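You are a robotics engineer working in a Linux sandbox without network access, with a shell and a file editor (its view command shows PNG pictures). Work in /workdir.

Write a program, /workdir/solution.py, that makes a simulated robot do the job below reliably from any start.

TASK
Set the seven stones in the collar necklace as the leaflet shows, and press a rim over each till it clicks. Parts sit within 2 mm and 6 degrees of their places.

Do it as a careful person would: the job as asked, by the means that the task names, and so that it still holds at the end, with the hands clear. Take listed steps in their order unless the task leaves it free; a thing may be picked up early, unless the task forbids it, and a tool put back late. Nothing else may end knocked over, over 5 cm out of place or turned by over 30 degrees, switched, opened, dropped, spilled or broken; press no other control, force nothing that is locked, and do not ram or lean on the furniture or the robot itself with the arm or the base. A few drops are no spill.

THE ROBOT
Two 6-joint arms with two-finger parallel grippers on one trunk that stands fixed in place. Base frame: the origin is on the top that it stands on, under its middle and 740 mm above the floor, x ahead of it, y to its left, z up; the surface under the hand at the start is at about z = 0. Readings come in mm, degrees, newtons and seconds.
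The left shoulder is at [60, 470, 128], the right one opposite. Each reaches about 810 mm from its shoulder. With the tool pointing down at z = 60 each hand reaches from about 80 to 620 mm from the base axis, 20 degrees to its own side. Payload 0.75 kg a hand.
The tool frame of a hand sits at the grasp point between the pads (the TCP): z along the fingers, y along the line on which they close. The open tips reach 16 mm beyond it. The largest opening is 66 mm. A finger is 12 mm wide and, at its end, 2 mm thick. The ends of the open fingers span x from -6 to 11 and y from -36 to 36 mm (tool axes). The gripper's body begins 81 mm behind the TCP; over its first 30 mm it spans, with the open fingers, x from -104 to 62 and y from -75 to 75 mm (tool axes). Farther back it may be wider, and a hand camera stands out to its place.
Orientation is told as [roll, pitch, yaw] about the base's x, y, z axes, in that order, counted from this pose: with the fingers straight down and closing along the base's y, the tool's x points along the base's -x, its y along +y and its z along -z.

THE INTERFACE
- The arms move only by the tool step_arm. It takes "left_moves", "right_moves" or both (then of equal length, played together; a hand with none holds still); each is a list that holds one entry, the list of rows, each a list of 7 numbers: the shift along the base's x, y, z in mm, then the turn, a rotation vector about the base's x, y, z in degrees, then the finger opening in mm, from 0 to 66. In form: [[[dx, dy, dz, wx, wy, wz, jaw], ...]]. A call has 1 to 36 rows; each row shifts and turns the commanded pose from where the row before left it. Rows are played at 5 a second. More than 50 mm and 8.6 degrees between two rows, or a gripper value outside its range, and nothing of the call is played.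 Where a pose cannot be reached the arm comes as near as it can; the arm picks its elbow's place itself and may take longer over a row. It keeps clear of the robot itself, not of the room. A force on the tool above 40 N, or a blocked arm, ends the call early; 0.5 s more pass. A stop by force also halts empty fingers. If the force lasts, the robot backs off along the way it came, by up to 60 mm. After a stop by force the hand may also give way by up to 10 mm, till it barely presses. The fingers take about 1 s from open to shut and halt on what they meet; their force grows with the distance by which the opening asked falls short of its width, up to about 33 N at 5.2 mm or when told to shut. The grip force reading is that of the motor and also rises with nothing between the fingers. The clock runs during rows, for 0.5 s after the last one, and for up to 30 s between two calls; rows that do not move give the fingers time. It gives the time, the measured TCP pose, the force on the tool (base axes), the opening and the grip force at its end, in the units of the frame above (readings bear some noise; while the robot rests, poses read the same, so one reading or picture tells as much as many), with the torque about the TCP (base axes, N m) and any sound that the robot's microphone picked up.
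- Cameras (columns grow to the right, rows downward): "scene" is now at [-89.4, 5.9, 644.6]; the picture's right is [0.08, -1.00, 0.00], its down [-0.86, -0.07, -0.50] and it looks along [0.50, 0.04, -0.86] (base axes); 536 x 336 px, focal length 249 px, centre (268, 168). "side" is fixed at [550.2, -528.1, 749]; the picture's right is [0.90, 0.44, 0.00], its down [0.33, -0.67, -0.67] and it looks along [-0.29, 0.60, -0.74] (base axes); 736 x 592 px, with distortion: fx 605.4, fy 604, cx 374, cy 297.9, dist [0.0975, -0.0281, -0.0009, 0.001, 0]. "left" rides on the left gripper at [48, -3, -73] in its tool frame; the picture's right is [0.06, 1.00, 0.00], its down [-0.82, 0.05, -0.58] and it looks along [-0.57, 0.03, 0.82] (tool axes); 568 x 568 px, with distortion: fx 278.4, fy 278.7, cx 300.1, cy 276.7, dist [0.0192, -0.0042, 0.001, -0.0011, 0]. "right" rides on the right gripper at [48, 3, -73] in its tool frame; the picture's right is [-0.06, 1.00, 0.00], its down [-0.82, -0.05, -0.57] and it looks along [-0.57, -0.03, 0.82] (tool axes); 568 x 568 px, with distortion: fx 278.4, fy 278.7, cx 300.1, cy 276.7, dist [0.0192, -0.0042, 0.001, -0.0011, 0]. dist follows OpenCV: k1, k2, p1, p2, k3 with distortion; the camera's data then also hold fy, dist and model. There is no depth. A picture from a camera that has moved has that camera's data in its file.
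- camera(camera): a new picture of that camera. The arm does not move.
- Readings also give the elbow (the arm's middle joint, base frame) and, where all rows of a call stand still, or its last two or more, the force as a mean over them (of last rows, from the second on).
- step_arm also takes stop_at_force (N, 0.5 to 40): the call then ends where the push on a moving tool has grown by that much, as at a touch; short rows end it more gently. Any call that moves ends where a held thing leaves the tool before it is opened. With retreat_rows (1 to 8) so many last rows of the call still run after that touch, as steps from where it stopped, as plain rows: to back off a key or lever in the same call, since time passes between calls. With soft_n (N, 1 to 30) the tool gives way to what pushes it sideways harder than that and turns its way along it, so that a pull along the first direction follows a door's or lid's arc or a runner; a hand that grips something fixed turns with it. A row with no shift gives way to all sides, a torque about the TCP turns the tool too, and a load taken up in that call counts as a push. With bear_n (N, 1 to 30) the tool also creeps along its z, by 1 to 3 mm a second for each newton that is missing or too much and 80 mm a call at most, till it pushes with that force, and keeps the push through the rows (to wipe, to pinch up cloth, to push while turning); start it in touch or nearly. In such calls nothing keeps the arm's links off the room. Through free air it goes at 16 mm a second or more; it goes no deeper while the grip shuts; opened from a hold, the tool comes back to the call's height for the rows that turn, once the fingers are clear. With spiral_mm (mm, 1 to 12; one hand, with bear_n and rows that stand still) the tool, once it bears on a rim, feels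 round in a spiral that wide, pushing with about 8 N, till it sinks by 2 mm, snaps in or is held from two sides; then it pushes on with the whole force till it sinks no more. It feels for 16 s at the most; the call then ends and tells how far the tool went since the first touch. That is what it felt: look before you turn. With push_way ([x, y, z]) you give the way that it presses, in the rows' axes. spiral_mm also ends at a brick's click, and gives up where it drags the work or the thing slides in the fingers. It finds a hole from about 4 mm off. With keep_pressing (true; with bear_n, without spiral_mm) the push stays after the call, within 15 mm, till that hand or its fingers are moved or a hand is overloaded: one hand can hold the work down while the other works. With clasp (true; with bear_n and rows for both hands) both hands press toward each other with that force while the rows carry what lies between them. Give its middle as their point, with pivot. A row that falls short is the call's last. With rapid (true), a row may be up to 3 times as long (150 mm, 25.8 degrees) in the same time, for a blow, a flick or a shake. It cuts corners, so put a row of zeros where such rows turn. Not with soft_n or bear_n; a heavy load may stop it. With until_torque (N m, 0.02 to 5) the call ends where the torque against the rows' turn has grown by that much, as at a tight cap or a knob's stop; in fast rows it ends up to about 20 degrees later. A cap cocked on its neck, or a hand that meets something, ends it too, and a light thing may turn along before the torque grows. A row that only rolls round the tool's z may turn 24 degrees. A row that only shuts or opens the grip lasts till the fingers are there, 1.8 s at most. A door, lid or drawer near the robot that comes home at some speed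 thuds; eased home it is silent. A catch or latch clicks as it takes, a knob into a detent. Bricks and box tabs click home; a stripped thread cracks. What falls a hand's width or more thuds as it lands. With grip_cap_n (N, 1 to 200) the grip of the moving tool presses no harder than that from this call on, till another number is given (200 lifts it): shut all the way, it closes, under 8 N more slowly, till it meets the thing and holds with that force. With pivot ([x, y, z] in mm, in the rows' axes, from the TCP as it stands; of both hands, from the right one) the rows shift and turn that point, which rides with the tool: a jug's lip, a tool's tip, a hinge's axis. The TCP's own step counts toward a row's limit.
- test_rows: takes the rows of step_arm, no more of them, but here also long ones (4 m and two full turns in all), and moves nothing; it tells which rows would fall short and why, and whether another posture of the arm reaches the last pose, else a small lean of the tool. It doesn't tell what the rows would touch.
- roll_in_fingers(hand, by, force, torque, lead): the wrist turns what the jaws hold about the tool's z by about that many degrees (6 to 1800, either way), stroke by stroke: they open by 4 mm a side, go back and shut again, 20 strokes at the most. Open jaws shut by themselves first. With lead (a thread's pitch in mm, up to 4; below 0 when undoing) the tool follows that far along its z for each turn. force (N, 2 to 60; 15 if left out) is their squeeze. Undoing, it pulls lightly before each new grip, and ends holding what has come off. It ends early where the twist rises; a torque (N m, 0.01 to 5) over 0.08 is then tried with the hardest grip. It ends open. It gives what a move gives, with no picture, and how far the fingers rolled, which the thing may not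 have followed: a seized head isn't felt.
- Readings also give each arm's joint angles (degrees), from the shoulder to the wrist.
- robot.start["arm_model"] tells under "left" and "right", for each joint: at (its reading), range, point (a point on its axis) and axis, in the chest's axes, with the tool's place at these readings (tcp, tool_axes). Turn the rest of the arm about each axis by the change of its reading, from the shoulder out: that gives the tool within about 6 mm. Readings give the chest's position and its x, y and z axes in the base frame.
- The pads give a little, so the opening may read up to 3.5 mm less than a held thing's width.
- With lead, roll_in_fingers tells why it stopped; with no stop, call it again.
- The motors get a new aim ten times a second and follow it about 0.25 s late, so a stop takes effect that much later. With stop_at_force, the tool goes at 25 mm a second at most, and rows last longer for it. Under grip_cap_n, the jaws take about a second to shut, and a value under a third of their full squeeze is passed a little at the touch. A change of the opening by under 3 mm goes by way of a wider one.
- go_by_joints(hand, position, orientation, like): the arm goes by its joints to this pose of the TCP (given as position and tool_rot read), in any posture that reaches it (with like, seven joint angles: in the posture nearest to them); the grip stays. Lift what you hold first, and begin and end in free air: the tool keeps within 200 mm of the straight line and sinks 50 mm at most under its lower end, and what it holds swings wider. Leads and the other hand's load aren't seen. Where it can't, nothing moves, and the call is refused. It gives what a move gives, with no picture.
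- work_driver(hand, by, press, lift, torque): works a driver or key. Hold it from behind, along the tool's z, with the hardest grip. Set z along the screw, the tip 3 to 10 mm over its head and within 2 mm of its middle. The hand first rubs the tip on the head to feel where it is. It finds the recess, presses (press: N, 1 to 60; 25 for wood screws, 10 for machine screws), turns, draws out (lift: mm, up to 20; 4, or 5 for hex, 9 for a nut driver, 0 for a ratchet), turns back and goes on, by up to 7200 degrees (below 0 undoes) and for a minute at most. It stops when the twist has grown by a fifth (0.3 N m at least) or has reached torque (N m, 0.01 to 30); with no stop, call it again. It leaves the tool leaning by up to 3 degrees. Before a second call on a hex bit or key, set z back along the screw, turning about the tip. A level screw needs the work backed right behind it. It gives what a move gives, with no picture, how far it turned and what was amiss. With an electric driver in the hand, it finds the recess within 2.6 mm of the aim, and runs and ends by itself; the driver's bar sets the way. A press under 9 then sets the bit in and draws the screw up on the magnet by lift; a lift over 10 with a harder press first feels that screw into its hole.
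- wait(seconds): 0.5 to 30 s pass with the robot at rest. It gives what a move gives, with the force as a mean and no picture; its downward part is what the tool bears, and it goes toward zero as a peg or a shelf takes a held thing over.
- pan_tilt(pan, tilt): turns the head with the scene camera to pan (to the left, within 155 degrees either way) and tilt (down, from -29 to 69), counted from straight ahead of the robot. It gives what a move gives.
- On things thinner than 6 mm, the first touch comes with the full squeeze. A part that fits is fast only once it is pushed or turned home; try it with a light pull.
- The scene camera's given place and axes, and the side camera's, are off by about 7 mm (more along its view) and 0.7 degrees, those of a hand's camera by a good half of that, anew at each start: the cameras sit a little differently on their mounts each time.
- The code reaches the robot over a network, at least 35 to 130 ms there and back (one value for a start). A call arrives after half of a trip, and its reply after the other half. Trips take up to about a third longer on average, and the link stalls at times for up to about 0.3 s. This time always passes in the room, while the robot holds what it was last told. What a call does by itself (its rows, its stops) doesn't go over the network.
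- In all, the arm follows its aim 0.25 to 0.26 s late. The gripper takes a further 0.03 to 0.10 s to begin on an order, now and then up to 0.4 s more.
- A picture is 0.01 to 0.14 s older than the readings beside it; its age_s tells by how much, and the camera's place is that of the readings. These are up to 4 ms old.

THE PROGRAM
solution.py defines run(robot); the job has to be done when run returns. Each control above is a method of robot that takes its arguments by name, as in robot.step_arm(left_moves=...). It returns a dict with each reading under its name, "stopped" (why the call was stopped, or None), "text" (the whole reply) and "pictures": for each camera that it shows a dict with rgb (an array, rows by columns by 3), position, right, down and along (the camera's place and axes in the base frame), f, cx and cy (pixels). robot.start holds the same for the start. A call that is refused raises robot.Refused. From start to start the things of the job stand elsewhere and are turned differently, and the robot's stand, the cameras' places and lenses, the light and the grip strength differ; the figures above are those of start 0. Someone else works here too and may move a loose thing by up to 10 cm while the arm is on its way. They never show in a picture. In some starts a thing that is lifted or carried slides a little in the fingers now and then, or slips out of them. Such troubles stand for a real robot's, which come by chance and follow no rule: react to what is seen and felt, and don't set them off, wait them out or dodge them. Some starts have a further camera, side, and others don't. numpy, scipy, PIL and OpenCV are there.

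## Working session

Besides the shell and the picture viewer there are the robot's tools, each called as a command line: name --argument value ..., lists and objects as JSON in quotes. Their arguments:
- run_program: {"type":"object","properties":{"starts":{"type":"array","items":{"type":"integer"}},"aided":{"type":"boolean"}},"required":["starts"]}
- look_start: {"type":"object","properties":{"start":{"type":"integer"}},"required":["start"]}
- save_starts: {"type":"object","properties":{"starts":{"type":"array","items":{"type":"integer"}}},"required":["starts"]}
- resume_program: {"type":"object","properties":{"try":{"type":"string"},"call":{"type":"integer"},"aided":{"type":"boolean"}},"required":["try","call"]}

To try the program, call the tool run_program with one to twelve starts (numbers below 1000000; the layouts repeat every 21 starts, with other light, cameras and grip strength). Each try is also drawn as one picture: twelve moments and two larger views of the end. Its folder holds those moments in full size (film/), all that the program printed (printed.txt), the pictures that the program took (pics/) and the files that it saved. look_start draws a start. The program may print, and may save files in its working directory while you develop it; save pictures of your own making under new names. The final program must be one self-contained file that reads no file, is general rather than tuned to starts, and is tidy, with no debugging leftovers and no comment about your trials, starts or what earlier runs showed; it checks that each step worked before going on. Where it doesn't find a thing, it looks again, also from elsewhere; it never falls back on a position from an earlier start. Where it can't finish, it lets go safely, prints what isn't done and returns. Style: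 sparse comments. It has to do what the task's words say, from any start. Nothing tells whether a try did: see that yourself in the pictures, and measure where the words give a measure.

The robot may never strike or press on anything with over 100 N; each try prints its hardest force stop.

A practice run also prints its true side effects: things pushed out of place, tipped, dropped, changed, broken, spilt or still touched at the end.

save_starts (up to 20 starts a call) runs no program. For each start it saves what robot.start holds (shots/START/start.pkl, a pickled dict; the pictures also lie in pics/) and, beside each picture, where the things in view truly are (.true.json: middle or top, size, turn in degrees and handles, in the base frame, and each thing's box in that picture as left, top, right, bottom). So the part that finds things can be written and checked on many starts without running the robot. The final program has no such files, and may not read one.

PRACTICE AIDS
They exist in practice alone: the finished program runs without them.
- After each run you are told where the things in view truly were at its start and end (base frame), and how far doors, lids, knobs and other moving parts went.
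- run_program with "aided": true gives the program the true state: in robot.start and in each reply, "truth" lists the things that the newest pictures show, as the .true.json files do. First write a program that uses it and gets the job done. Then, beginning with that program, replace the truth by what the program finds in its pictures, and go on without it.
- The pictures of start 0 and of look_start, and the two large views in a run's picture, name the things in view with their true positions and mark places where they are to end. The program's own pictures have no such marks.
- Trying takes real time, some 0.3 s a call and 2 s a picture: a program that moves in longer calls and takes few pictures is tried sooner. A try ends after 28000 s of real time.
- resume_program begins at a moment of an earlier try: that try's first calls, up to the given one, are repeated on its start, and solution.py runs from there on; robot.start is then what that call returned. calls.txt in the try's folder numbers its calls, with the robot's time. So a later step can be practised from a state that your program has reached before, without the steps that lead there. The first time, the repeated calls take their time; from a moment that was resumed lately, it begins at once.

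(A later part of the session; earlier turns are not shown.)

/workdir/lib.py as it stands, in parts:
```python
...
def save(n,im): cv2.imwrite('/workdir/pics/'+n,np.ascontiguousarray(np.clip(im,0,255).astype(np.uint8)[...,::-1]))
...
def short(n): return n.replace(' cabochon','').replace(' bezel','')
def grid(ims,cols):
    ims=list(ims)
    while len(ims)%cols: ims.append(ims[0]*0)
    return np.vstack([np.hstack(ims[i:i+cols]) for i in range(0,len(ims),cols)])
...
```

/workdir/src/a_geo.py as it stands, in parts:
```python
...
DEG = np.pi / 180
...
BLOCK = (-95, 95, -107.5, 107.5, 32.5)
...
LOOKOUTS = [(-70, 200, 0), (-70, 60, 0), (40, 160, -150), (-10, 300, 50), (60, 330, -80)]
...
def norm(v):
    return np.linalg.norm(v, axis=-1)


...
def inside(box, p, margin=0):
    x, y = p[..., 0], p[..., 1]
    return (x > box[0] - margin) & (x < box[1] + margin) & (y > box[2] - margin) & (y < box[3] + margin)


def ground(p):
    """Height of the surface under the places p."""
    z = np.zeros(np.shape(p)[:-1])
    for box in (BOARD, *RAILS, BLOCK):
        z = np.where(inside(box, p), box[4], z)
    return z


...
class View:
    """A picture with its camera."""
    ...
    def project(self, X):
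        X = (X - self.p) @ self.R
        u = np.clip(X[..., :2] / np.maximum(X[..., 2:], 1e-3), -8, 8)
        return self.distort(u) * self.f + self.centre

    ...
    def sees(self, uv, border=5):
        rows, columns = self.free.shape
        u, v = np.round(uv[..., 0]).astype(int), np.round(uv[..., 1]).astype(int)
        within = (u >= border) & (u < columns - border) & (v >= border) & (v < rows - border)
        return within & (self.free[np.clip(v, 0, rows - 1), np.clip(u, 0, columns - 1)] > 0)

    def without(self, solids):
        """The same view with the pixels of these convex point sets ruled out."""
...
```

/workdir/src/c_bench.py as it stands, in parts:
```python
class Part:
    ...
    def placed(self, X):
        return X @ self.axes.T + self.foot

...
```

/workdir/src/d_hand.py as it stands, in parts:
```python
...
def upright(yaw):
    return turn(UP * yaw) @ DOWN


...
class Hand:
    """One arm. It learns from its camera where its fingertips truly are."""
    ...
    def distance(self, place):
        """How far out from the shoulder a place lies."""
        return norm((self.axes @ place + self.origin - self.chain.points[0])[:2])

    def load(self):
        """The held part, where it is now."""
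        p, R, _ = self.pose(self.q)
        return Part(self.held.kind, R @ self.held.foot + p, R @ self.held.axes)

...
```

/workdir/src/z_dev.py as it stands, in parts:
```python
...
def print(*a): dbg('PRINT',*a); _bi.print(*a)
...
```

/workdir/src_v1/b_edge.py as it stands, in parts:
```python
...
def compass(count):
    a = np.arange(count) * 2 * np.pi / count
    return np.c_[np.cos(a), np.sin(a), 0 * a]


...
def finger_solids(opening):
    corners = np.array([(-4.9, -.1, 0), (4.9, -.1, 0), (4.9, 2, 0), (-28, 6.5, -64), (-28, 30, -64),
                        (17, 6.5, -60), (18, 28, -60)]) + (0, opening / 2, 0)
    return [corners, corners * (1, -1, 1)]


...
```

```bash
cd /workdir; cat src/e_job.py src/z_dev.py; cat lib.py
```

```text
class Job:
    def __init__(self, robot):
        self.robot, self.bench = robot, Bench()
        self.hands, self.busy = [], set()

    def find_board(self):
        picture = self.robot.start['pictures']['scene']
        for pan, tilt in ((0, 55), (20, 50), (-20, 50), (0, 40), (0, 65), (0, 55)):
            score, origin, yaw = locate_board(View(picture))
            if score > .6:
                return origin, yaw
            self.robot.pan_tilt(pan=pan, tilt=tilt)
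            picture = self.robot.camera(camera='scene')['pictures']['scene']
        raise Trouble('the work board is not in sight')

    def park(self, hand):
        hand.travel(np.array([-70, 285 * hand.side, 175.]), 0, jaw=66)
        self.busy.discard(hand)

    def use(self, hand):
        for other in self.busy - {hand}:
            self.park(other)
        self.busy.add(hand)

    def look(self, hand, must_match=True):
        view = hand.picture()
        if not hand.locate(view, self.bench) and must_match:
            raise Trouble(f'the {hand.name} camera does not recognise the board')
        return view.placed(*hand.camera_pose())

    def look_from(self, hand, x, y, z, yaw, must_match=False):
        """The place and the yaw in degrees are those for the left hand; the right one mirrors them."""
        self.use(hand)
        hand.travel(np.array([x, y * hand.side, z], float), yaw * DEG * hand.side, jaw=66)
        return self.look(hand, must_match)

    def calibrate(self, hand):
        for x, y, yaw in ((-50, 40, 0), (-70, 70, -15), (-60, 100, -30), (-80, 50, 0)):
            y += max(0, hand.distance(np.array([x, (y - 30) * hand.side, 0])) - REACH + 15)
            try:
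                hand.balance_colours(self.look_from(hand, x, y, 170, yaw, True))
                self.look_from(hand, x + 5, y - 30, 95, yaw, True)
                if hand.find_fingers():
                    return
            except Trouble as trouble:
                print(trouble)
        raise Trouble(f'the {hand.name} hand cannot be calibrated')

    def prepare(self):
        origin, yaw = self.find_board()
        self.hands = [Hand(self.robot, name, origin, yaw) for name in ('left', 'right')]
        self.busy = set(self.hands)
        for hand in reversed(self.hands):
            self.calibrate(hand)
            self.park(hand)
            self.bench.survey(self.look(hand, False))
        for kind in reversed(RADIUS):
            self.search(kind)

    def search(self, kind):
        """Looks round from place after place until all loose parts of this kind are known."""
        hands = self.hands[::-1 if is_rim(kind) else 1]
        for x, y, yaw in LOOKOUTS:
            for hand in hands:
                if self.bench.lacks(kind):
                    self.bench.survey(self.look_from(hand, x, y, 175, yaw))
        for hand in hands:
            if self.bench.lacks(kind):
                self.bench.survey(self.look_from(hand, -50, 40, 110, -90), on_collar=True)

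    def grasp_for(self, hand, part):
        """The fingertips' place and the yaw that leave the most room round a part."""
        opening, best = 2 * part.radius + 9, (-np.inf,)
        ahead = -part.foot[:2] / max(norm(part.foot[:2]), 120)
        for yaw in np.arange(-165, 91, 15) * DEG * hand.side:
            R = upright(yaw)
            tips = part.foot + 3 * part.axes[:, 2] - 1.1 * UP
            under = self.bench.height(gripper_points(opening - 6)[:12] @ R.T + tips, part).max()
            lift = np.clip(under + .7 - tips[2], 0, 1.5)
            merit = (self.bench.room(tips + UP * lift, R, opening, part) - lift - 15 * abs(R[:, 1] @ part.axes[:, 2])
                     - 1.5 * R[:2, 0] @ ahead - .7 * np.sin(yaw * hand.side))
            best = max(best, (merit, yaw, tips + UP * lift), key=lambda choice: choice[0])
        return best[2], best[1]

    def pick(self, hand, part):
        self.use(hand)
        bench, kind, width = self.bench, part.kind, 2 * part.radius
        tips, yaw = self.grasp_for(hand, part)
        hand.travel(tips + UP * 24, yaw, jaw=width + 9)
        view = self.look(hand, False)
        bench.loose.remove(part)
        kinds = dict.fromkeys(RIMS) if is_rim(kind) else [kind]
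        seen, quality = max((bench.measure(view, k, part.foot, 2.5) for k in kinds), key=lambda fit: fit[1])
        if quality < .4:
            raise Trouble(f'the {kind} is no longer where it was')
        bench.loose.append(seen)
        if seen.kind != kind:
            raise Trouble(f'this is a {seen.kind}, not a {kind}')
        tips, best_yaw = self.grasp_for(hand, seen)
        if seen.tilt > LEVEL or bench.room(tips, upright(yaw), width + 9, seen) < 2:
            yaw = best_yaw
        if norm((tips - hand.tips)[:2]) > 3 or abs(yaw - hand.yaw) > 10 * DEG:
            hand.go((tips + UP * 18, yaw))
            seen = bench.loose[-1] = bench.measure(self.look(hand, False), kind, seen.foot, 1.5, seen)[0]
            tips = np.r_[(seen.foot + 3 * seen.axes[:, 2])[:2], tips[2]]
        hand.go((tips + UP, yaw))
        hand.settle(tips, 1., 1.1 if is_rim(kind) else .7)
        hand.grip(width + 6, width + 2, width - 2, width - 6, 0, 0, 0)
        if abs(hand.opening - width + 1.4) > 1.6:
            raise Trouble(f'the fingers did not close on a {kind}')
        bench.loose.remove(seen)
        hand.hold(seen)

    def check_load(self, hand, view):
        """Refines where the part sits between the fingers."""
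        load = hand.load()
        seen, share = load.fitted(view, 1.2)
        shift = hand.tool.T @ (seen.foot - load.foot)
        if share < .3 or norm(shift) > 3:
            raise Trouble(f'the {load.kind} has shifted in the fingers')
        hand.held.foot[0] += .55 * shift[0]

    def put_down(self, hand):
        """Lays the held part on a free, level place that both hands reach."""
        load, bench = hand.load(), self.bench
        p, R = bench.block_pose()
        spots = [R @ (np.r_[COLLAR_MIDDLE, 0] + r * way) + p for r in (0, 16, 32) for way in compass(12)]
        spots += [np.array([BOARD[0] - 38, y, 0.]) for y in range(-120, 121, 20)]
        spots = [np.r_[spot[:2], bench.height(spot)] for spot in spots]
        spot = min(spots, key=lambda spot: max(other.distance(spot) for other in self.hands) + 60 * (spot[2] == 0)
                   + sum(20 * max(0, 55 - norm((part.foot - spot)[:2])) for part in bench.loose))
        rise = load.radius * np.sin(load.tilt)
        yaw = -90 * DEG * hand.side if spot[2] else 0
        hand.travel(spot + UP * (rise + hand.held.foot[2] + 10), yaw)
        self.look(hand, False)
        hand.lower(spot[2] + rise)
        bench.loose.append(Part(load.kind, np.r_[hand.load().foot[:2], spot[2]]))
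        hand.release()
        bench.touch_block()

    def insert(self, hand, i):
        """Puts the held stone into its cup, or presses the held rim over its stone."""
        bench, kind = self.bench, hand.held.kind
        yaw = -90 * DEG * hand.side - CUP_ANGLES[i] + bench.block[2]

        def hover():
            mouth = np.r_[bench.seat(i, kind)[:2], CUP_WALL]
            return mouth + hand.glide() * (5 if is_rim(kind) else 3) - hand.tool @ hand.held.foot

        hand.travel(bench.seat(i, kind) + UP * 20 - upright(yaw) @ hand.held.foot, yaw)
        self.check_load(hand, self.look(hand))
        hand.go((hover(), yaw))
        self.look(hand)
        hand.settle(hover(), .5, 2., hand.glide())
        bench.touch_block()
        hand.lower(bench.seat(i, kind)[2])
        if is_rim(kind):
            for force in (2, 5, 9):
                if not hand.clicked:
                    hand.press(force)
            if not hand.clicked:
                raise Trouble(f'the {kind} did not click')
        bench.filled[i] += 1
        hand.release()
        hand.go((hand.tips + UP * 20, yaw))
        if not (hand.clicked if is_rim(kind) else bench.shows_stone(self.look(hand, False), i, 1.5)):
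            bench.filled[i] -= 1
            bench.loose.append(bench.resting(kind, bench.seat(i, kind)))
            raise Trouble(f'the {kind} does not sit in its place')

    def step(self, i, kind):
        """Takes a part one move nearer to its place; far parts are handed over by way of a spot in the middle."""
        self.search(kind)
        if not self.bench.known(kind):
            raise Trouble(f'no {kind} is to be found')
        part = min(self.bench.known(kind), key=lambda part: norm(part.foot[:2]))
        seat = self.bench.seat(i, kind)
        near = min(self.hands, key=lambda hand: hand.distance(part.foot))
        best = min(self.hands, key=lambda hand: max(hand.distance(part.foot), hand.distance(seat)))
        direct = max(best.distance(part.foot), best.distance(seat)) < max(REACH, near.distance(part.foot) + 40)
        hand = best if direct else near
        try:
            self.pick(hand, part)
            if direct and hand.load().tilt < LEVEL:
                self.insert(hand, i)
            else:
                self.put_down(hand)
        except Trouble as trouble:
            print(trouble)
            self.recover(hand, i)

    def recover(self, hand, i):
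        """Gets the hand clear, takes a new look at things and lays down what it still holds."""
        for _ in range(3):
            try:
                if hand.anchored:
                    self.bench.filled[i] += 1
                if hand.anchored or hand.jaw == 0 and not hand.held:
                    hand.release()
                hand.travel(np.r_[hand.tips[:2], 100], hand.yaw)
                self.bench.touch_block(4)
                if hand.held:
                    self.look(hand, False)
                    return self.put_down(hand)
                hand.travel(np.r_[hand.tips[:2], 140], hand.yaw, jaw=66)
                return self.bench.survey(self.look(hand, False))
            except Trouble as trouble:
                print(trouble)
        raise Trouble(f'the {hand.name} hand does not get clear')

    def inspect_stones(self):
        """A cup counts as empty again if neither hand's camera sees its stone."""
        doubtful = range(len(CUPS))
        for hand in sorted(self.hands, key=lambda hand: hand not in self.busy):
            if doubtful:
                view = self.look_from(hand, -60, 30, 130, 0)
                doubtful = [i for i in doubtful if not self.bench.shows_stone(view, i, 2.5)]
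        for i in doubtful:
            self.bench.filled[i] = 0

    def work(self):
        self.prepare()
        tries = Counter()
        while self.bench.to_do():
            task = i, kind = self.bench.to_do()[0]
            tries[task] += 1
            if tries[task] > 10:
                raise Trouble(f'the {kind} will not go into cup {i + 1}')
            self.step(i, kind)
            if not is_rim(kind) and all(self.bench.filled):
                self.inspect_stones()

    def finish(self):
        """Empties the hands and takes them away from the work."""
        for hand in list(self.busy):
            if hand.held and not hand.anchored:
                self.attempt(self.put_down, hand)
            if hand.jaw == 0:
                self.attempt(hand.release)
            if not self.attempt(self.park, hand):
                self.attempt(self.park, hand)

    def attempt(self, action, *arguments):
        try:
            action(*arguments)
            return True
        except (Trouble, self.robot.Refused, np.linalg.LinAlgError) as trouble:
            print(trouble)
            return False


def run(robot):
    job = Job(robot)
    job.attempt(job.work)
    job.finish()
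    left = [f'{kind} at cup {i + 1}' for i, kind in job.bench.to_do()]
    print('Not done (cups counted from the left): ' + ', '.join(left) if left else 'All stones and rims are set.')


import pickle as _pk, time as _time, traceback as _tb, builtins as _bi, sys as _sys
np.set_printoptions(precision=2,suppress=True,linewidth=200)
DROP=1/180
_out=open('dev.txt','w',buffering=1)
def dbg(*a): _bi.print(*a,file=_out)
def print(*a): dbg('PRINT',*a); _bi.print(*a)
class Rec:
    def __init__(s,robot):
        s.r=robot; s.start=robot.start; s.Refused=robot.Refused; s.n=0; s.log=[]; s.truth=robot.start.get('truth'); s.last=robot.start; s.views=[]; s.lessons=[]; s.pics=0
        s.rng=np.random.default_rng(int(abs(sum(robot.start['left_position']))*1000))
    def __getattr__(s,k):
        f=getattr(s.r,k)
        def g(**a):
            s.n+=1; r=f(**a); s.pics+=k=='camera'
            if r.get('truth'): s.truth=r['truth']
            if 't' in r: s.last=r
            rr=dict(r); rr['pictures']={c:{x:y for x,y in p.items() if x!='rgb'} for c,p in (r.get('pictures') or {}).items()}
            s.log.append((s.n,k,a,rr))
            if k=='step_arm':
                for line in r.get('text','').splitlines():
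                    if not line.startswith(('left_','right_','left joints','right joints','chest','head ','t:','stops so')): dbg('   TEXT',s.n,line[:250])
            return r
        return g
    def dump(s,**extra): _pk.dump(dict(log=s.log,views=s.views,lessons=s.lessons,start={k:v for k,v in s.start.items() if k!='pictures'},**extra),open('log.pkl','wb'))
def _wrap(cls,name):
    def deco(g):
        f=getattr(cls,name); setattr(cls,name,lambda self,*a,**k:g(f,self,*a,**k))
    return deco
_M=[None]; _tag=['']; _R=[None]; _J=[None]
@_wrap(Match,'__init__')
def _(f,s,*a,**k):
    f(s,*a,**k)
    if len(s.shift)==9: _M[0]=s
@_wrap(Hand,'locate')
def _(f,h,view,bench):
    before=h.tips; ok=f(h,view,bench); r=h.robot; m=_M[0]
    dbg(f'  {r.n} look {h.name[0]}','' if ok else 'LOST','tips',h.tips,'yaw %.0f'%(h.yaw/DEG),'lean',h.tool[:2,2]/DEG,'corr',h.tips-before,m.hits,'%.2f'%m.share,'blk',bench.block*[1,1,1/DEG],'op',h.opening)
    r.views.append((r.n,h.name,_tag[0],*h.camera_pose(),h.gain.copy(),h.tips,h.tool,h.opening,h.load().__dict__ if h.held else None,bench.block.copy(),list(bench.filled),[p.__dict__ for p in bench.loose]))
    return ok
@_wrap(Hand,'follow')
def _(f,h,path,jaw=None,learn=True):
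    goal=h.pose(path[-1])[0]; d=norm(goal-h.tips); q0=h.q.copy(); n=h.robot.n; f(h,path,jaw,learn); r=h.robot
    if r.n==n: return
    dbg(f'    {r.n} move {h.name[0]} {_sys._getframe(2).f_code.co_name} d={d:.1f} miss',h.tips-goal,'F',r.last[h.name+'_ft_force'],'reach %.0f'%h.distance(goal),'' if learn else 'contact')
    r.lessons.append((r.n,h.name,q0,path[-1],h.q.copy(),learn))
@_wrap(Hand,'play')
def _(f,h,aims,jaws=None):
    r=h.robot
    if DROP and h.held and jaws is None and not h.clicked:
        hit=np.flatnonzero(r.rng.random(len(aims))<DROP)
        if len(hit) and h.load().foot[2]>_J[0].bench.height(h.load().foot)+1:
            k=hit[0]; aims=list(aims[:k+3]); aims+=[aims[-1]]*9; jaws=[0]*k+[h.opening+5]*3; jaws+=[0]*(len(aims)-len(jaws))
            held,h.held=h.held,None; f(h,aims,jaws)
            dbg(f'{r.n} INJECTED DROP {held.kind} tips',h.tips,'op',h.opening)
            if h.opening>2*held.radius-5: h.held=held; raise Trouble('injected: caught again')
            raise Trouble('injected drop')
    return f(h,aims,jaws)
@_wrap(Hand,'press')
def _(f,h,force):
    z=h.tips; f(h,force); dbg(f'    {h.robot.n} PRESS',force,h.tips-z,h.robot.log[-2][3][h.name+'_ft_force'])
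@_wrap(Hand,'find_fingers')
def _(f,h):
    ok=f(h); dbg('  fingers',ok,h.lens_from_tips-h.lens+h.TIPS,'gain',h.gain); return ok
@_wrap(Hand,'release')
def _(f,h):
    dbg('  release at',h.load().foot if h.held else None,'tips',h.tips); f(h)
@_wrap(Hand,'hold')
def _(f,h,part):
    f(h,part); dbg('  hold',part.kind,part.foot,'tilt %.0f'%(part.tilt/DEG),'offset',h.held.foot,'op',h.opening,_truth(part))
def _work(t):
    B=next((t for T in [_R[0].start['truth']]+[l[3].get('truth') or [] for l in _R[0].log] for t in T if 'block' in t['name']),dict(centre=(0,0)))
    return np.r_[np.subtract(t['centre'][:2],B['centre'][:2]),t['foot_top_z'][0]]
@_wrap(Bench,'survey')
def _(f,b,view,*a,**k):
    f(b,view,*a,**k); dbg('  survey',k,[(p.kind[:6],*p.foot.round().astype(int).tolist(),int(p.tilt/DEG)) for p in b.loose])
    r=_R[0]
    if r.truth:
        T=[(t['name'][:6],_work(t),t['tilt']) for t in r.truth if 'cabo' in t['name'] or 'rim' in t['name']]
        dbg('  truth unknown',[(n,*p.round().astype(int).tolist(),a) for n,p,a in T if a>3 or all(norm((p-q.foot)[:2])>4 for q in b.loose) and all(norm((p-b.seat(i,'lapis'))[:2])>3 or b.filled[i]<=(n in('small ','medium','large ')) for i in range(7))])
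@_wrap(Part,'fitted')
def _(f,p,view,spread):
    r=f(p,view,spread); who=_sys._getframe(2).f_code.co_name
    if who!='measure': dbg('  fit',who,_tag[0],p.kind,'shift',r[0].foot-p.foot,'share %.2f'%r[1],_truth(p))
    return r
def _truth(p):
    r=_R[0]
    if not r.truth: return ''
    c=[(_work(t),t['tilt']) for t in r.truth if t['name'].replace(' bezel','').startswith(p.kind)]
    if not c: return ''
    c=min(c,key=lambda c:norm(c[0]-p.foot)); return f'truth-model {c[0]-p.foot} tilt {c[1]}'
for _n in('pick','insert','put_down','recover','search','calibrate','inspect_stones'):
    @_wrap(Job,_n)
    def _(f,j,*a,_n=_n):
        r=j.robot; _tag[0]=_n; _J[0]=j
        if _n!='search': dbg(f'{r.n} t={r.last["t"]:.0f} {_n.upper()}',*[getattr(x,'name',None) or (f'{x.kind} {x.foot}' if isinstance(x,Part) else x) for x in a],j.bench.seat(a[1],a[0].held.kind) if _n=='insert' else '')
        return f(j,*a)
_run=run
def run(robot):
    _R[0]=robot=Rec(robot); t=_time.time()
    try: _run(robot)
    except Exception: print(_tb.format_exc())
    finally: robot.dump(); print('END calls',robot.n,'pics',robot.pics,'sim %.0f'%robot.last['t'],'real %.0f'%(_time.time()-t),'cpu %.0f'%_time.process_time())
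import pickle,json,time,glob
import os
exec(''.join(open(f).read() for f in sorted(glob.glob('/workdir/src/[a-y]_*.py'))))
np.set_printoptions(precision=2,suppress=True,linewidth=200)
def save(n,im): cv2.imwrite('/workdir/pics/'+n,np.ascontiguousarray(np.clip(im,0,255).astype(np.uint8)[...,::-1]))
def mk(d):
    v=View.__new__(View); v.__dict__=d; return v
def short(n): return n.replace(' cabochon','').replace(' bezel','')
def grid(ims,cols):
    ims=list(ims)
    while len(ims)%cols: ims.append(ims[0]*0)
    return np.vstack([np.hstack(ims[i:i+cols]) for i in range(0,len(ims),cols)])
def loadrun(run):
    D=pickle.load(open(f'/workdir/runs/{run}/log.pkl','rb'))
    files=sorted((f for f in glob.glob(f'/workdir/runs/{run}/pics/*.png') if not os.path.basename(f).startswith('000')),key=lambda f:int(os.path.basename(f).split('_')[0]))
    cams=[(n,r) for n,k,a,r in D['log'] if r.get('pictures')]
    assert len(files)==len(cams),(len(files),len(cams))
    D['file']={n:f for (n,r),f in zip(cams,files)}; D['reply']={n:r for n,k,a,r in D['log']}
    return D
def viewof(D,rec):
    n,h,tag,p,R,gain,tips,tool,opening=rec[:9]
    pic=dict(D['reply'][n]['pictures'][h]); pic['rgb']=cv2.imread(D['file'][n])[...,::-1]
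    v=View(pic); v.rgb*=gain
    v=v.placed(p,R)
    return v.without(s@tool.T+tips for s in finger_solids(opening)) if h!='scene' else v
def zoom(v,X,half=70,s=3,pts=(),text='',gamma=.8):
    c=np.round(v.project(np.array(X,float))).astype(int)
    im=np.pad(v.rgb,((400,400),(400,400),(0,0)))[c[1]+400-half:c[1]+400+half,c[0]+400-half:c[0]+400+half]
    im=cv2.resize(255*(np.clip(im,0,255)/255)**gamma,None,fx=s,fy=s,interpolation=cv2.INTER_CUBIC)
    im=np.ascontiguousarray(np.clip(im,0,255).astype(np.uint8))
    for uv,col in pts:
        for u in uv: cv2.circle(im,tuple(np.int32((u-c+half+.5)*s*8-4)),9,col,-1,cv2.LINE_AA,3)
    im=np.ascontiguousarray(im[::-1,::-1]); cv2.putText(im,text,(3,14),0,.45,(255,255,0),1,cv2.LINE_AA); return im
```

```bash
cd /workdir; ls shots | tr '\n' ' '; ls runs | tail -30 | tr '\n' ' '; cat > t48.py <<'E'
from lib import *
import os
rows=[]
for d in sorted(glob.glob('shots/*'),key=lambda s:int(s.split('/')[1])):
    T={}
    for f in glob.glob(d+'/pics/*.true.json')+glob.glob(d+'/*.true.json'):
        j=json.load(open(f)); j=j if isinstance(j,list) else j.get('things',j)
        for t in j: T[(t['name'],tuple(np.round(t.get('centre',t.get('top',[0,0,0]))[:2])))]=t
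    B=[t for t in T.values() if 'block' in t['name']][0]
    print(d,B['centre'],[ (short(t['name'])[:5],int(t['centre'][0]-B['centre'][0]),int(t['centre'][1]-B['centre'][1])) for t in T.values() if 'cabo' in t['name'] or 'rim' in t['name']])
E
python3 t48.py 2>&1 | cut -c1-420 | head -24
```

```text
0 1 10 11 12 13 14 15 16 17 18 19 2 3 4 5 6 7 8 9 012_start2 012_start3 012_start4 012_start5 012_start6 012_start7 013_start14 013_start15 013_start18 013_start19 013_start21 013_start22 013_start23 013_start24 013_start25 013_start26 013_start27 013_start31 014_start28 014_start29 014_start30 014_start31 014_start32 014_start33 014_start34 014_start35 014_start36 014_start37 014_start38 014_start39 shots/0 [285.0, -20.0, 24.0] [('turqu', -99, 245), ('carne', 55, 268), ('carne', 55, 144), ('moons', -35, 229), ('moons', -35, 137), ('lapis', -35, 183), ('lapis', -35, 275), ('large', 55, -206), ('mediu', 55, -144), ('mediu', 55, -268), ('small', -35, -275), ('small', -35, -229), ('small', -35, -183), ('small', -35, -137)]
shots/1 [285.0, -20.0, 24.0] [('turqu', 153, 269), ('carne', 55, 268), ('carne', 55, 144), ('moons', -35, 229), ('moons', -35, 137), ('lapis', -35, 183), ('lapis', -35, 275), ('large', 55, -206), ('mediu', 55, -144), ('mediu', 55, -268), ('small', -35, -275), ('small', -35, -229), ('small', -35, -183), ('small', -35, -137)]
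shots/2 [335.0, -20.0, 24.0] [('turqu', -91, 319), ('carne', 55, 268), ('carne', 55, 144), ('moons', -35, 229), ('moons', -35, 137), ('lapis', -35, 183), ('lapis', -35, 275), ('large', 55, -206), ('mediu', 55, -144), ('mediu', 55, -268), ('small', -35, -275), ('small', -35, -229), ('small', -35, -183), ('small', -35, -137)]
shots/3 [285.0, 80.0, 24.0] [('turqu', 125, 226), ('carne', 55, 268), ('carne', 55, 144), ('moons', -35, 229), ('moons', -35, 137), ('lapis', -35, 183), ('lapis', -35, 275), ('large', 55, -206), ('mediu', 55, -144), ('mediu', 55, -268), ('small', -35, -275), ('small', -35, -229), ('small', -35, -183), ('small', -35, -137)]
shots/4 [335.0, -20.0, 24.0] [('turqu', 153, 220), ('carne', 55, 268), ('carne', 55, 144), ('moons', -35, 229), ('moons', -35, 137), ('lapis', -35, 183), ('lapis', -35, 275), ('large', 55, -206), ('mediu', 55, -144), ('mediu', 55, -268), ('small', -35, -275), ('small', -35, -229), ('small', -35, -183), ('small', -35, -137)]
shots/5 [285.0, 30.0, 24.0] [('turqu', -130, 78), ('carne', 55, 268), ('carne', 55, 144), ('moons', -35, 229), ('moons', -35, 137), ('lapis', -35, 183), ('lapis', -35, 275), ('large', 55, -206), ('mediu', 55, -144), ('mediu', 55, -268), ('small', -35, -275), ('small', -35, -229), ('small', -35, -183), ('small', -35, -137)]
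shots/6 [335.0, 30.0, 24.0] [('turqu', 63, 335), ('carne', 55, 268), ('carne', 55, 144), ('moons', -35, 229), ('moons', -35, 137), ('lapis', -35, 183), ('lapis', -35, 275), ('large', 55, -206), ('mediu', 55, -144), ('mediu', 55, -268), ('small', -35, -275), ('small', -35, -229), ('small', -35, -183), ('small', -35, -137)]
shots/7 [335.0, -20.0, 24.0] [('turqu', -133, 137), ('carne', 55, 268), ('carne', 55, 144), ('moons', -35, 229), ('moons', -35, 137), ('lapis', -35, 183), ('lapis', -35, 275), ('large', 55, -206), ('mediu', 55, -144), ('mediu', 55, -268), ('small', -35, -275), ('small', -35, -229), ('small', -35, -183), ('small', -35, -137)]
shots/8 [285.0, 30.0, 24.0] [('turqu', -102, 315), ('carne', 55, 268), ('carne', 55, 144), ('moons', -35, 229), ('moons', -35, 137), ('lapis', -35, 183), ('lapis', -35, 275), ('large', 55, -206), ('mediu', 55, -144), ('mediu', 55, -268), ('small', -35, -275), ('small', -35, -229), ('small', -35, -183), ('small', -35, -137)]
shots/9 [335.0, -20.0, 24.0] [('turqu', -110, 261), ('carne', 55, 268), ('carne', 55, 144), ('moons', -35, 229), ('moons', -35, 137), ('lapis', -35, 183), ('lapis', -35, 275), ('large', 55, -206), ('mediu', 55, -144), ('mediu', 55, -268), ('small', -35, -275), ('small', -35, -229), ('small', -35, -183), ('small', -35, -137)]
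shots/10 [285.0, 80.0, 24.0] [('turqu', 53, 345), ('carne', 55, 268), ('carne', 55, 144), ('moons', -35, 229), ('moons', -35, 137), ('lapis', -35, 183), ('lapis', -35, 275), ('large', 55, -206), ('mediu', 55, -144), ('mediu', 55, -268), ('small', -35, -275), ('small', -35, -229), ('small', -35, -183), ('small', -35, -137)]
shots/11 [335.0, -20.0, 24.0] [('turqu', -37, 370), ('carne', 55, 268), ('carne', 55, 144), ('moons', -35, 229), ('moons', -35, 137), ('lapis', -35, 183), ('lapis', -35, 275), ('large', 55, -206), ('mediu', 55, -144), ('mediu', 55, -268), ('small', -35, -275), ('small', -35, -229), ('small', -35, -183), ('small', -35, -137)]
shots/12 [285.0, 30.0, 24.0] [('turqu', 142, 295), ('carne', 55, 268), ('carne', 55, 144), ('moons', -35, 229), ('moons', -35, 137), ('lapis', -35, 183), ('lapis', -35, 275), ('large', 55, -206), ('mediu', 55, -144), ('mediu', 55, -268), ('small', -35, -275), ('small', -35, -229), ('small', -35, -183), ('small', -35, -137)]
shots/13 [335.0, 30.0, 24.0] [('turqu', -84, 235), ('carne', 55, 268), ('carne', 55, 144), ('moons', -35, 229), ('moons', -35, 137), ('lapis', -35, 183), ('lapis', -35, 275), ('large', 55, -206), ('mediu', 55, -144), ('mediu', 55, -268), ('small', -35, -275), ('small', -35, -229), ('small', -35, -183), ('small', -35, -137)]
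shots/14 [285.0, -20.0, 24.0] [('turqu', 130, 315), ('carne', 55, 268), ('carne', 55, 144), ('moons', -35, 229), ('moons', -35, 137), ('lapis', -35, 183), ('lapis', -35, 275), ('large', 55, -206), ('mediu', 55, -144), ('mediu', 55, -268), ('small', -35, -275), ('small', -35, -229), ('small', -35, -183), ('small', -35, -137)]
shots/15 [285.0, 80.0, 24.0] [('turqu', 142, 202), ('carne', 55, 268), ('carne', 55, 144), ('moons', -35, 229), ('moons', -35, 137), ('lapis', -35, 183), ('lapis', -35, 275), ('large', 55, -206), ('mediu', 55, -144), ('mediu', 55, -268), ('small', -35, -275), ('small', -35, -229), ('small', -35, -183), ('small', -35, -137)]
shots/16 [285.0, -20.0, 24.0] [('turqu', -86, 237), ('carne', 55, 268), ('carne', 55, 144), ('moons', -35, 229), ('moons', -35, 137), ('lapis', -35, 183), ('lapis', -35, 275), ('large', 55, -206), ('mediu', 55, -144), ('mediu', 55, -268), ('small', -35, -275), ('small', -35, -229), ('small', -35, -183), ('small', -35, -137)]
shots/17 [285.0, 30.0, 24.0] [('turqu', 133, 147), ('carne', 55, 268), ('carne', 55, 144), ('moons', -35, 229), ('moons', -35, 137), ('lapis', -35, 183), ('lapis', -35, 275), ('large', 55, -206), ('mediu', 55, -144), ('mediu', 55, -268), ('small', -35, -275), ('small', -35, -229), ('small', -35, -183), ('small', -35, -137)]
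shots/18 [285.0, 30.0, 24.0] [('turqu', -122, 185), ('carne', 55, 268), ('carne', 55, 144), ('moons', -35, 229), ('moons', -35, 137), ('lapis', -35, 183), ('lapis', -35, 275), ('large', 55, -206), ('mediu', 55, -144), ('mediu', 55, -268), ('small', -35, -275), ('small', -35, -229), ('small', -35, -183), ('small', -35, -137)]
shots/19 [335.0, -20.0, 24.0] [('turqu', -125, 167), ('carne', 55, 268), ('carne', 55, 144), ('moons', -35, 229), ('moons', -35, 137), ('lapis', -35, 183), ('lapis', -35, 275), ('large', 55, -206), ('mediu', 55, -144), ('mediu', 55, -268), ('small', -35, -275), ('small', -35, -229), ('small', -35, -183), ('small', -35, -137)]
```

```bash
cd /workdir; cat > t49.py <<'E'
from lib import *
import sys
start=pickle.load(open('shots/9/start.pkl','rb'))
class R: pass
r=R(); r.start=start
def cover(looks,origin,name):
    xs,ys=np.arange(-300,260,4.),np.arange(-520,520,4.)
    G=np.stack([*np.meshgrid(xs,ys,indexing='ij'),np.zeros((len(xs),len(ys)))],-1); G[...,2]=ground(G)+6
    count=np.zeros(G.shape[:2]); reach=np.zeros(G.shape[:2],bool)
    for side in ('left','right'):
        h=Hand(r,side,np.array(origin,float),0)
        d=norm((G+h.origin-h.chain.points[0])[...,:2]); reach|=(d<640)&(d>130)
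        for x,y,z,yaw in looks:
            tips=np.array([x,y*h.side,z],float); Rr=upright(yaw*DEG*h.side)
            print(side,(x,y,z,yaw),'dist %.0f'%h.distance(tips)) if side=='left' else 0
            v=View(start['pictures'][side]).placed(tips+Rr@h.lens_from_tips,Rr@h.lens_axes).without(s@Rr.T+tips for s in finger_solids(66))
            ok=np.ones(G.shape[:2],bool)
            for o in compass(8)*15:
                P=G+o; 
                ok&=v.sees(v.project(P))&(norm(P-v.p)<1.9*(v.p[2]-G[...,2]+6))&(((P-v.p)@v.R[:,2])>0)
                for zz in (19,25,32): ok&=~(inside(BLOCK,P+(v.p-P)*((zz-P[...,2])/(v.p[2]-P[...,2]))[...,None])&(G[...,2]<32))
            count+=ok
    im=np.zeros(G.shape[:2]+(3,)); im[...,1]=np.clip(count*70,0,255); im[...,0]=(count==0)*reach*255; im[...,2]=(G[...,2]-6)*6
    return cv2.resize(im[::-1,::-1],None,fx=3,fy=3,interpolation=0)
old=[(-70,285,175,0)]+[(x,y,175,yaw) for x,y,yaw in LOOKOUTS]
new=[(-70,285,175,0)]+[(x,y,175,yaw) for x,y,yaw in eval(sys.argv[1])]
save('t49.png',grid([cover(old,(335,-20,0),'o'),cover(new,(335,-20,0),'n'),cover(new,(285,80,0),'n')],1))
E
python3 t49.py "[(-70, 200, 0), (-70, 60, 0), (40, 160, -150), (-10, 300, 50), (60, 330, -80), (-160,200,0), (-150,120,-60), (-90, 380, -90)]"
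```

```text
left (-70, 285, 175, 0) dist 290
left (-70, 200, 175, 0) dist 355
left (-70, 60, 175, 0) dist 477
left (40, 160, 175, -150) dist 456
left (-10, 300, 175, 50) dist 326
left (60, 330, 175, -80) dist 371
left (-70, 285, 175, 0) dist 290
left (-70, 200, 175, 0) dist 355
left (-70, 60, 175, 0) dist 477
left (40, 160, 175, -150) dist 456
left (-10, 300, 175, 50) dist 326
left (60, 330, 175, -80) dist 371
left (-160, 200, 175, 0) dist 312
left (-150, 120, 175, -60) dist 391
left (-90, 380, 175, -90) dist 215
left (-70, 285, 175, 0) dist 187
left (-70, 200, 175, 0) dist 245
left (-70, 60, 175, 0) dist 365
left (40, 160, 175, -150) dist 351
left (-10, 300, 175, 50) dist 233
left (60, 330, 175, -80) dist 291
left (-160, 200, 175, 0) dist 201
left (-150, 120, 175, -60) dist 280
left (-90, 380, 175, -90) dist 136
```

View /workdir/pics/t49.png

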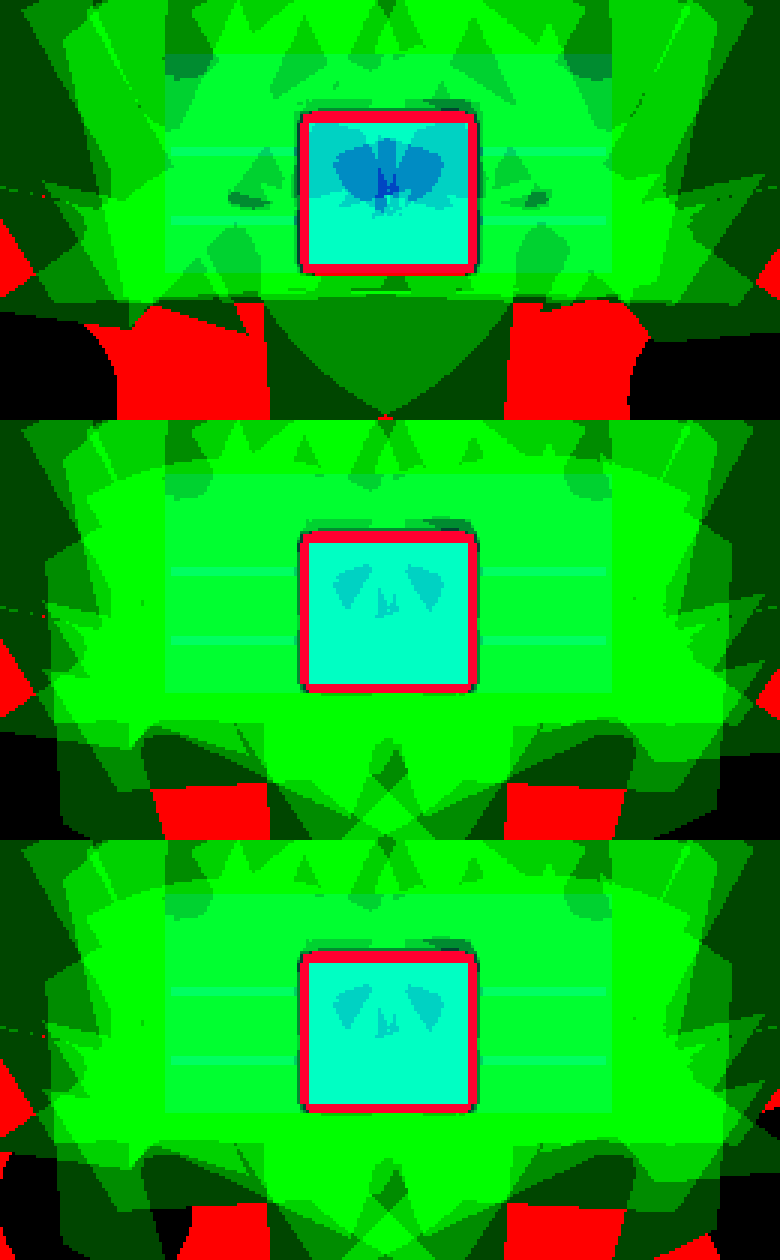

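```bash
cd /workdir; python3 t49.py "[(-70, 200, 0), (-70, 60, 0), (-70, 270, -160), (40, 160, -150), (-10, 300, 50), (60, 330, -80),(-150,200,20)]"; python3 -c "
import pickle;s=pickle.load(open('shots/9/start.pkl','rb'));print(s['arm_model']['left']['range'],s['arm_model']['left']['at'],s['arm_model']['right']['range'])"
```

```text
left (-70, 285, 175, 0) dist 290
left (-70, 200, 175, 0) dist 355
left (-70, 60, 175, 0) dist 477
left (40, 160, 175, -150) dist 456
left (-10, 300, 175, 50) dist 326
left (60, 330, 175, -80) dist 371
left (-70, 285, 175, 0) dist 290
left (-70, 200, 175, 0) dist 355
left (-70, 60, 175, 0) dist 477
left (-70, 270, 175, -160) dist 301
left (40, 160, 175, -150) dist 456
left (-10, 300, 175, 50) dist 326
left (60, 330, 175, -80) dist 371
left (-150, 200, 175, 20) dist 316
left (-70, 285, 175, 0) dist 187
left (-70, 200, 175, 0) dist 245
left (-70, 60, 175, 0) dist 365
left (-70, 270, 175, -160) dist 196
left (40, 160, 175, -150) dist 351
left (-10, 300, 175, 50) dist 233
left (60, 330, 175, -80) dist 291
left (-150, 200, 175, 20) dist 204
[[-175.0, 175.0], [-104.0, 70.0], [0.0, 0.0], [2.0, 178.0], [-175.0, 175.0], [-105.0, 126.0], [-175.0, 175.0]] [50.46, 9.14, 0.0, 78.64, -0.01, 92.92, 50.39] [[-175.0, 175.0], [-104.0, 70.0], [0.0, 0.0], [2.0, 178.0], [-175.0, 175.0], [-105.0, 126.0], [-175.0, 175.0]]
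```

View /workdir/pics/t49.png

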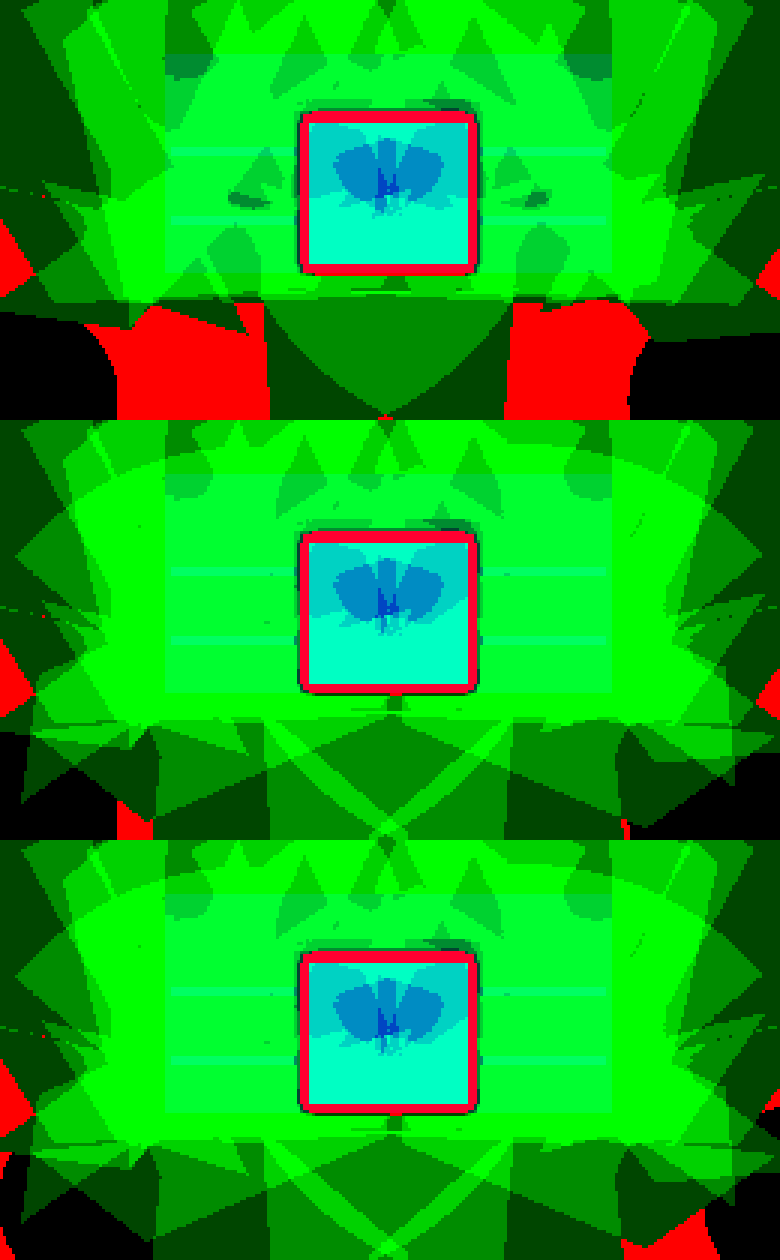

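View /workdir/start0/pics/000_side.png

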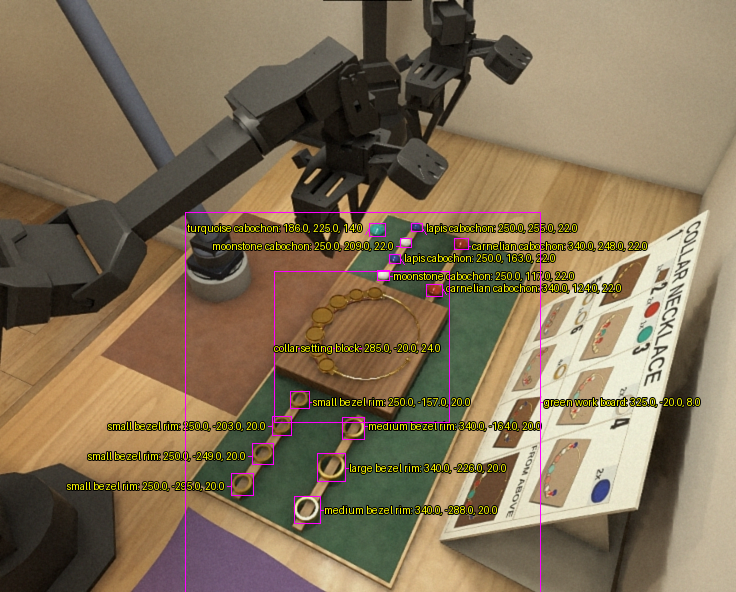

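```bash
cd /workdir; cat t41.py; python3 t41.py 'runs/013*/dev.txt' 'runs/014*/dev.txt' | tail -40; grep -h PRINT runs/01[34]*/dev.txt | grep -v END | sed 's/[0-9.]\+/N/g' | sort | uniq -c | sort -rn | head -40
```

```text
import re,glob,sys,numpy as np
np.set_printoptions(precision=2,suppress=True,linewidth=200)
V=lambda s:np.array(s.split(),float)
rows=[]
for f in sorted(sum((glob.glob(p) for p in sys.argv[1:]),[])):
    cur=None
    for l in open(f):
        m=re.search(r'PICK (\w+)',l)
        if m: hand=m[1]; cur=None
        m=re.search(r'look (\w) .*corr \[(.*?)\] (\d+) (\S+)',l)
        if m: corr=V(m[2]); hits=int(m[3])
        m=re.search(r'reach (\d+)',l)
        if m: reach=int(m[1])
        m=re.search(r'hold (.*?) \[(.*?)\] tilt (\d+) offset \[(.*?)\] op (\S+)',l)
        if m: cur=(f,hand,m[1],V(m[2]),V(m[4]),float(m[5]),corr,hits,locals().get('reach',0))
        m=re.search(r'fit check_load.* shift \[(.*?)\] share (\S+) truth-model \[(.*?)\] tilt (\d+)',l)
        if m and cur: rows.append(cur+(V(m[3]),int(m[4]))); cur=None
G={}
for r in rows: G.setdefault(('rim' if 'rim' in r[2] else 'stone',round(r[3][2])),[]).append(r)
for k,g in sorted(G.items()):
    off=np.array([r[4][2] for r in g]); e=np.array([r[9][2] for r in g]); t=off-e
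    print(k,len(g),'offset %.2f+-%.2f'%(off.mean(),off.std()),'err med %.2f sd %.2f'%(np.median(e),e.std()),'true',np.percentile(t,[0,10,50,90,100]),'corr z %.2f'%np.mean([r[6][2] for r in g]),'hits',int(np.mean([r[7] for r in g])),'tilt',max(r[10] for r in g))
for r in rows:
    if abs(r[9][2])>1.6 or r[10]>3: print(r[0][5:17],r[1],r[2],r[3],'off',r[4],'op',r[5],'corr',r[6],r[7],'reach',r[8],'err',r[9],r[10])
('rim', 0) 13 offset 3.46+-0.73 err med -1.02 sd 0.67 true [2.62 3.07 3.93 5.43 5.99] corr z -0.53 hits 140 tilt 1
('rim', 16) 81 offset 3.37+-0.83 err med 0.10 sd 0.37 true [1.09 1.8  3.31 4.56 5.15] corr z 0.00 hits 338 tilt 2
('rim', 32) 25 offset 3.03+-0.90 err med -0.30 sd 0.73 true [1.04 2.34 3.22 4.78 6.18] corr z 0.03 hits 189 tilt 1
('rim', 40) 1 offset 1.61+-0.00 err med -1.77 sd 0.00 true [3.38 3.38 3.38 3.38 3.38] corr z -0.34 hits 305 tilt 0
('stone', 0) 14 offset 2.75+-0.42 err med -0.41 sd 0.37 true [2.32 2.64 3.06 3.82 3.99] corr z -0.28 hits 269 tilt 1
('stone', 8) 10 offset 2.79+-0.26 err med 0.42 sd 0.39 true [1.89 1.94 2.3  3.2  3.42] corr z 0.08 hits 338 tilt 1
('stone', 16) 100 offset 2.51+-0.49 err med -0.15 sd 0.39 true [1.23 1.83 2.62 3.35 3.98] corr z -0.06 hits 313 tilt 4
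('stone', 32) 37 offset 2.38+-1.02 err med -0.35 sd 0.42 true [0.62 1.44 2.59 3.93 5.35] corr z -0.10 hits 196 tilt 1
('stone', 38) 5 offset 3.74+-0.42 err med -0.32 sd 0.49 true [2.57 2.96 3.83 4.83 4.93] corr z -0.17 hits 357 tilt 4
013_start15/ left large rim [-141.33  -99.84    0.  ] off [-0.53  0.    4.26] op 34.4 corr [ 0.48  0.04 -0.48] 118 reach 487 err [-0.   -0.51 -1.73] 1
014_start35/ left lapis [-22.37  78.85  37.8 ] off [1.52 0.   3.4 ] op 18.4 corr [ 0.05  0.17 -0.06] 194 reach 468 err [-0.17 -0.4  -0.14] 4
014_start37/ right large rim [-73.9   -0.86  40.36] off [0.63 0.   1.61] op 34.8 corr [-0.04 -0.24 -0.34] 305 reach 470 err [ 0.6   0.89 -1.77] 0
014_start38/ left medium rim [ -4.87 -27.82  32.5 ] off [-0.74  0.    2.54] op 29.7 corr [-0.12  0.21  0.31] 173 reach 513 err [ 0.86  0.7  -3.64] 0
014_start39/ left moonstone [-35.04 137.14  16.2 ] off [1.32 0.   2.78] op 18.6 corr [-0.22  0.24  0.03] 320 reach 357 err [-0.15 -0.64 -0.15] 4
014_start39/ right moonstone [-46.99 -62.28  37.8 ] off [1.38 0.   3.32] op 18.6 corr [ 0.25  0.04 -0.51] 160 reach 478 err [1.22 1.1  0.75] 4
     31 PRINT the fingers did not close on a large rim
     16 PRINT All stones and rims are setN
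     10 PRINT this is a small rim, not a medium rim
     10 PRINT the fingers did not close on a medium rim
      9 PRINT the fingers did not close on a small rim
      9 PRINT injected drop
      5 PRINT injected: caught again
      3 PRINT the large rim will not go into cup N
      3 PRINT Not done (cups counted from the left): large rim at cup N, medium rim at cup N, medium rim at cup N, small rim at cup N, small rim at cup N, small rim at cup N, small rim at cup N
      2 PRINT the small rim is no longer where it was
      2 PRINT the medium rim will not go into cup N
      2 PRINT the left arm was stopped: stopped in row N (left hand): the held thing left the tool; the commanded pose is now the measured one
      2 PRINT Not done (cups counted from the left): medium rim at cup N, medium rim at cup N, small rim at cup N, small rim at cup N, small rim at cup N, small rim at cup N
      1 PRINT the turquoise is no longer where it was
      1 PRINT the small rim will not go into cup N
      1 PRINT the small rim did not click
      1 PRINT the right arm was stopped: stopped in row N (right hand): the held thing left the tool; the commanded pose is now the measured one
      1 PRINT the left arm was stopped: stopped in row N (left hand): the force on the tool passed its limit at N N (the readings are from after the stop); the commanded pose is now the measured one
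      1 PRINT the large rim is no longer where it was
      1 PRINT the lapis does not sit in its place
      1 PRINT no turquoise is to be found
      1 PRINT Traceback (most recent call last):
      1 PRINT Not done (cups counted from the left): turquoise at cup N, carnelian at cup N, carnelian at cup N, moonstone at cup N, moonstone at cup N, lapis at cup N, lapis at cup N, large rim at cup N, medium rim at cup N, medium rim at cup N, small rim at cup N, small rim at cup N, small rim at cup N, small rim at cup N
      1 PRINT Not done (cups counted from the left): small rim at cup N, small rim at cup N, small rim at cup N, small rim at cup N
```

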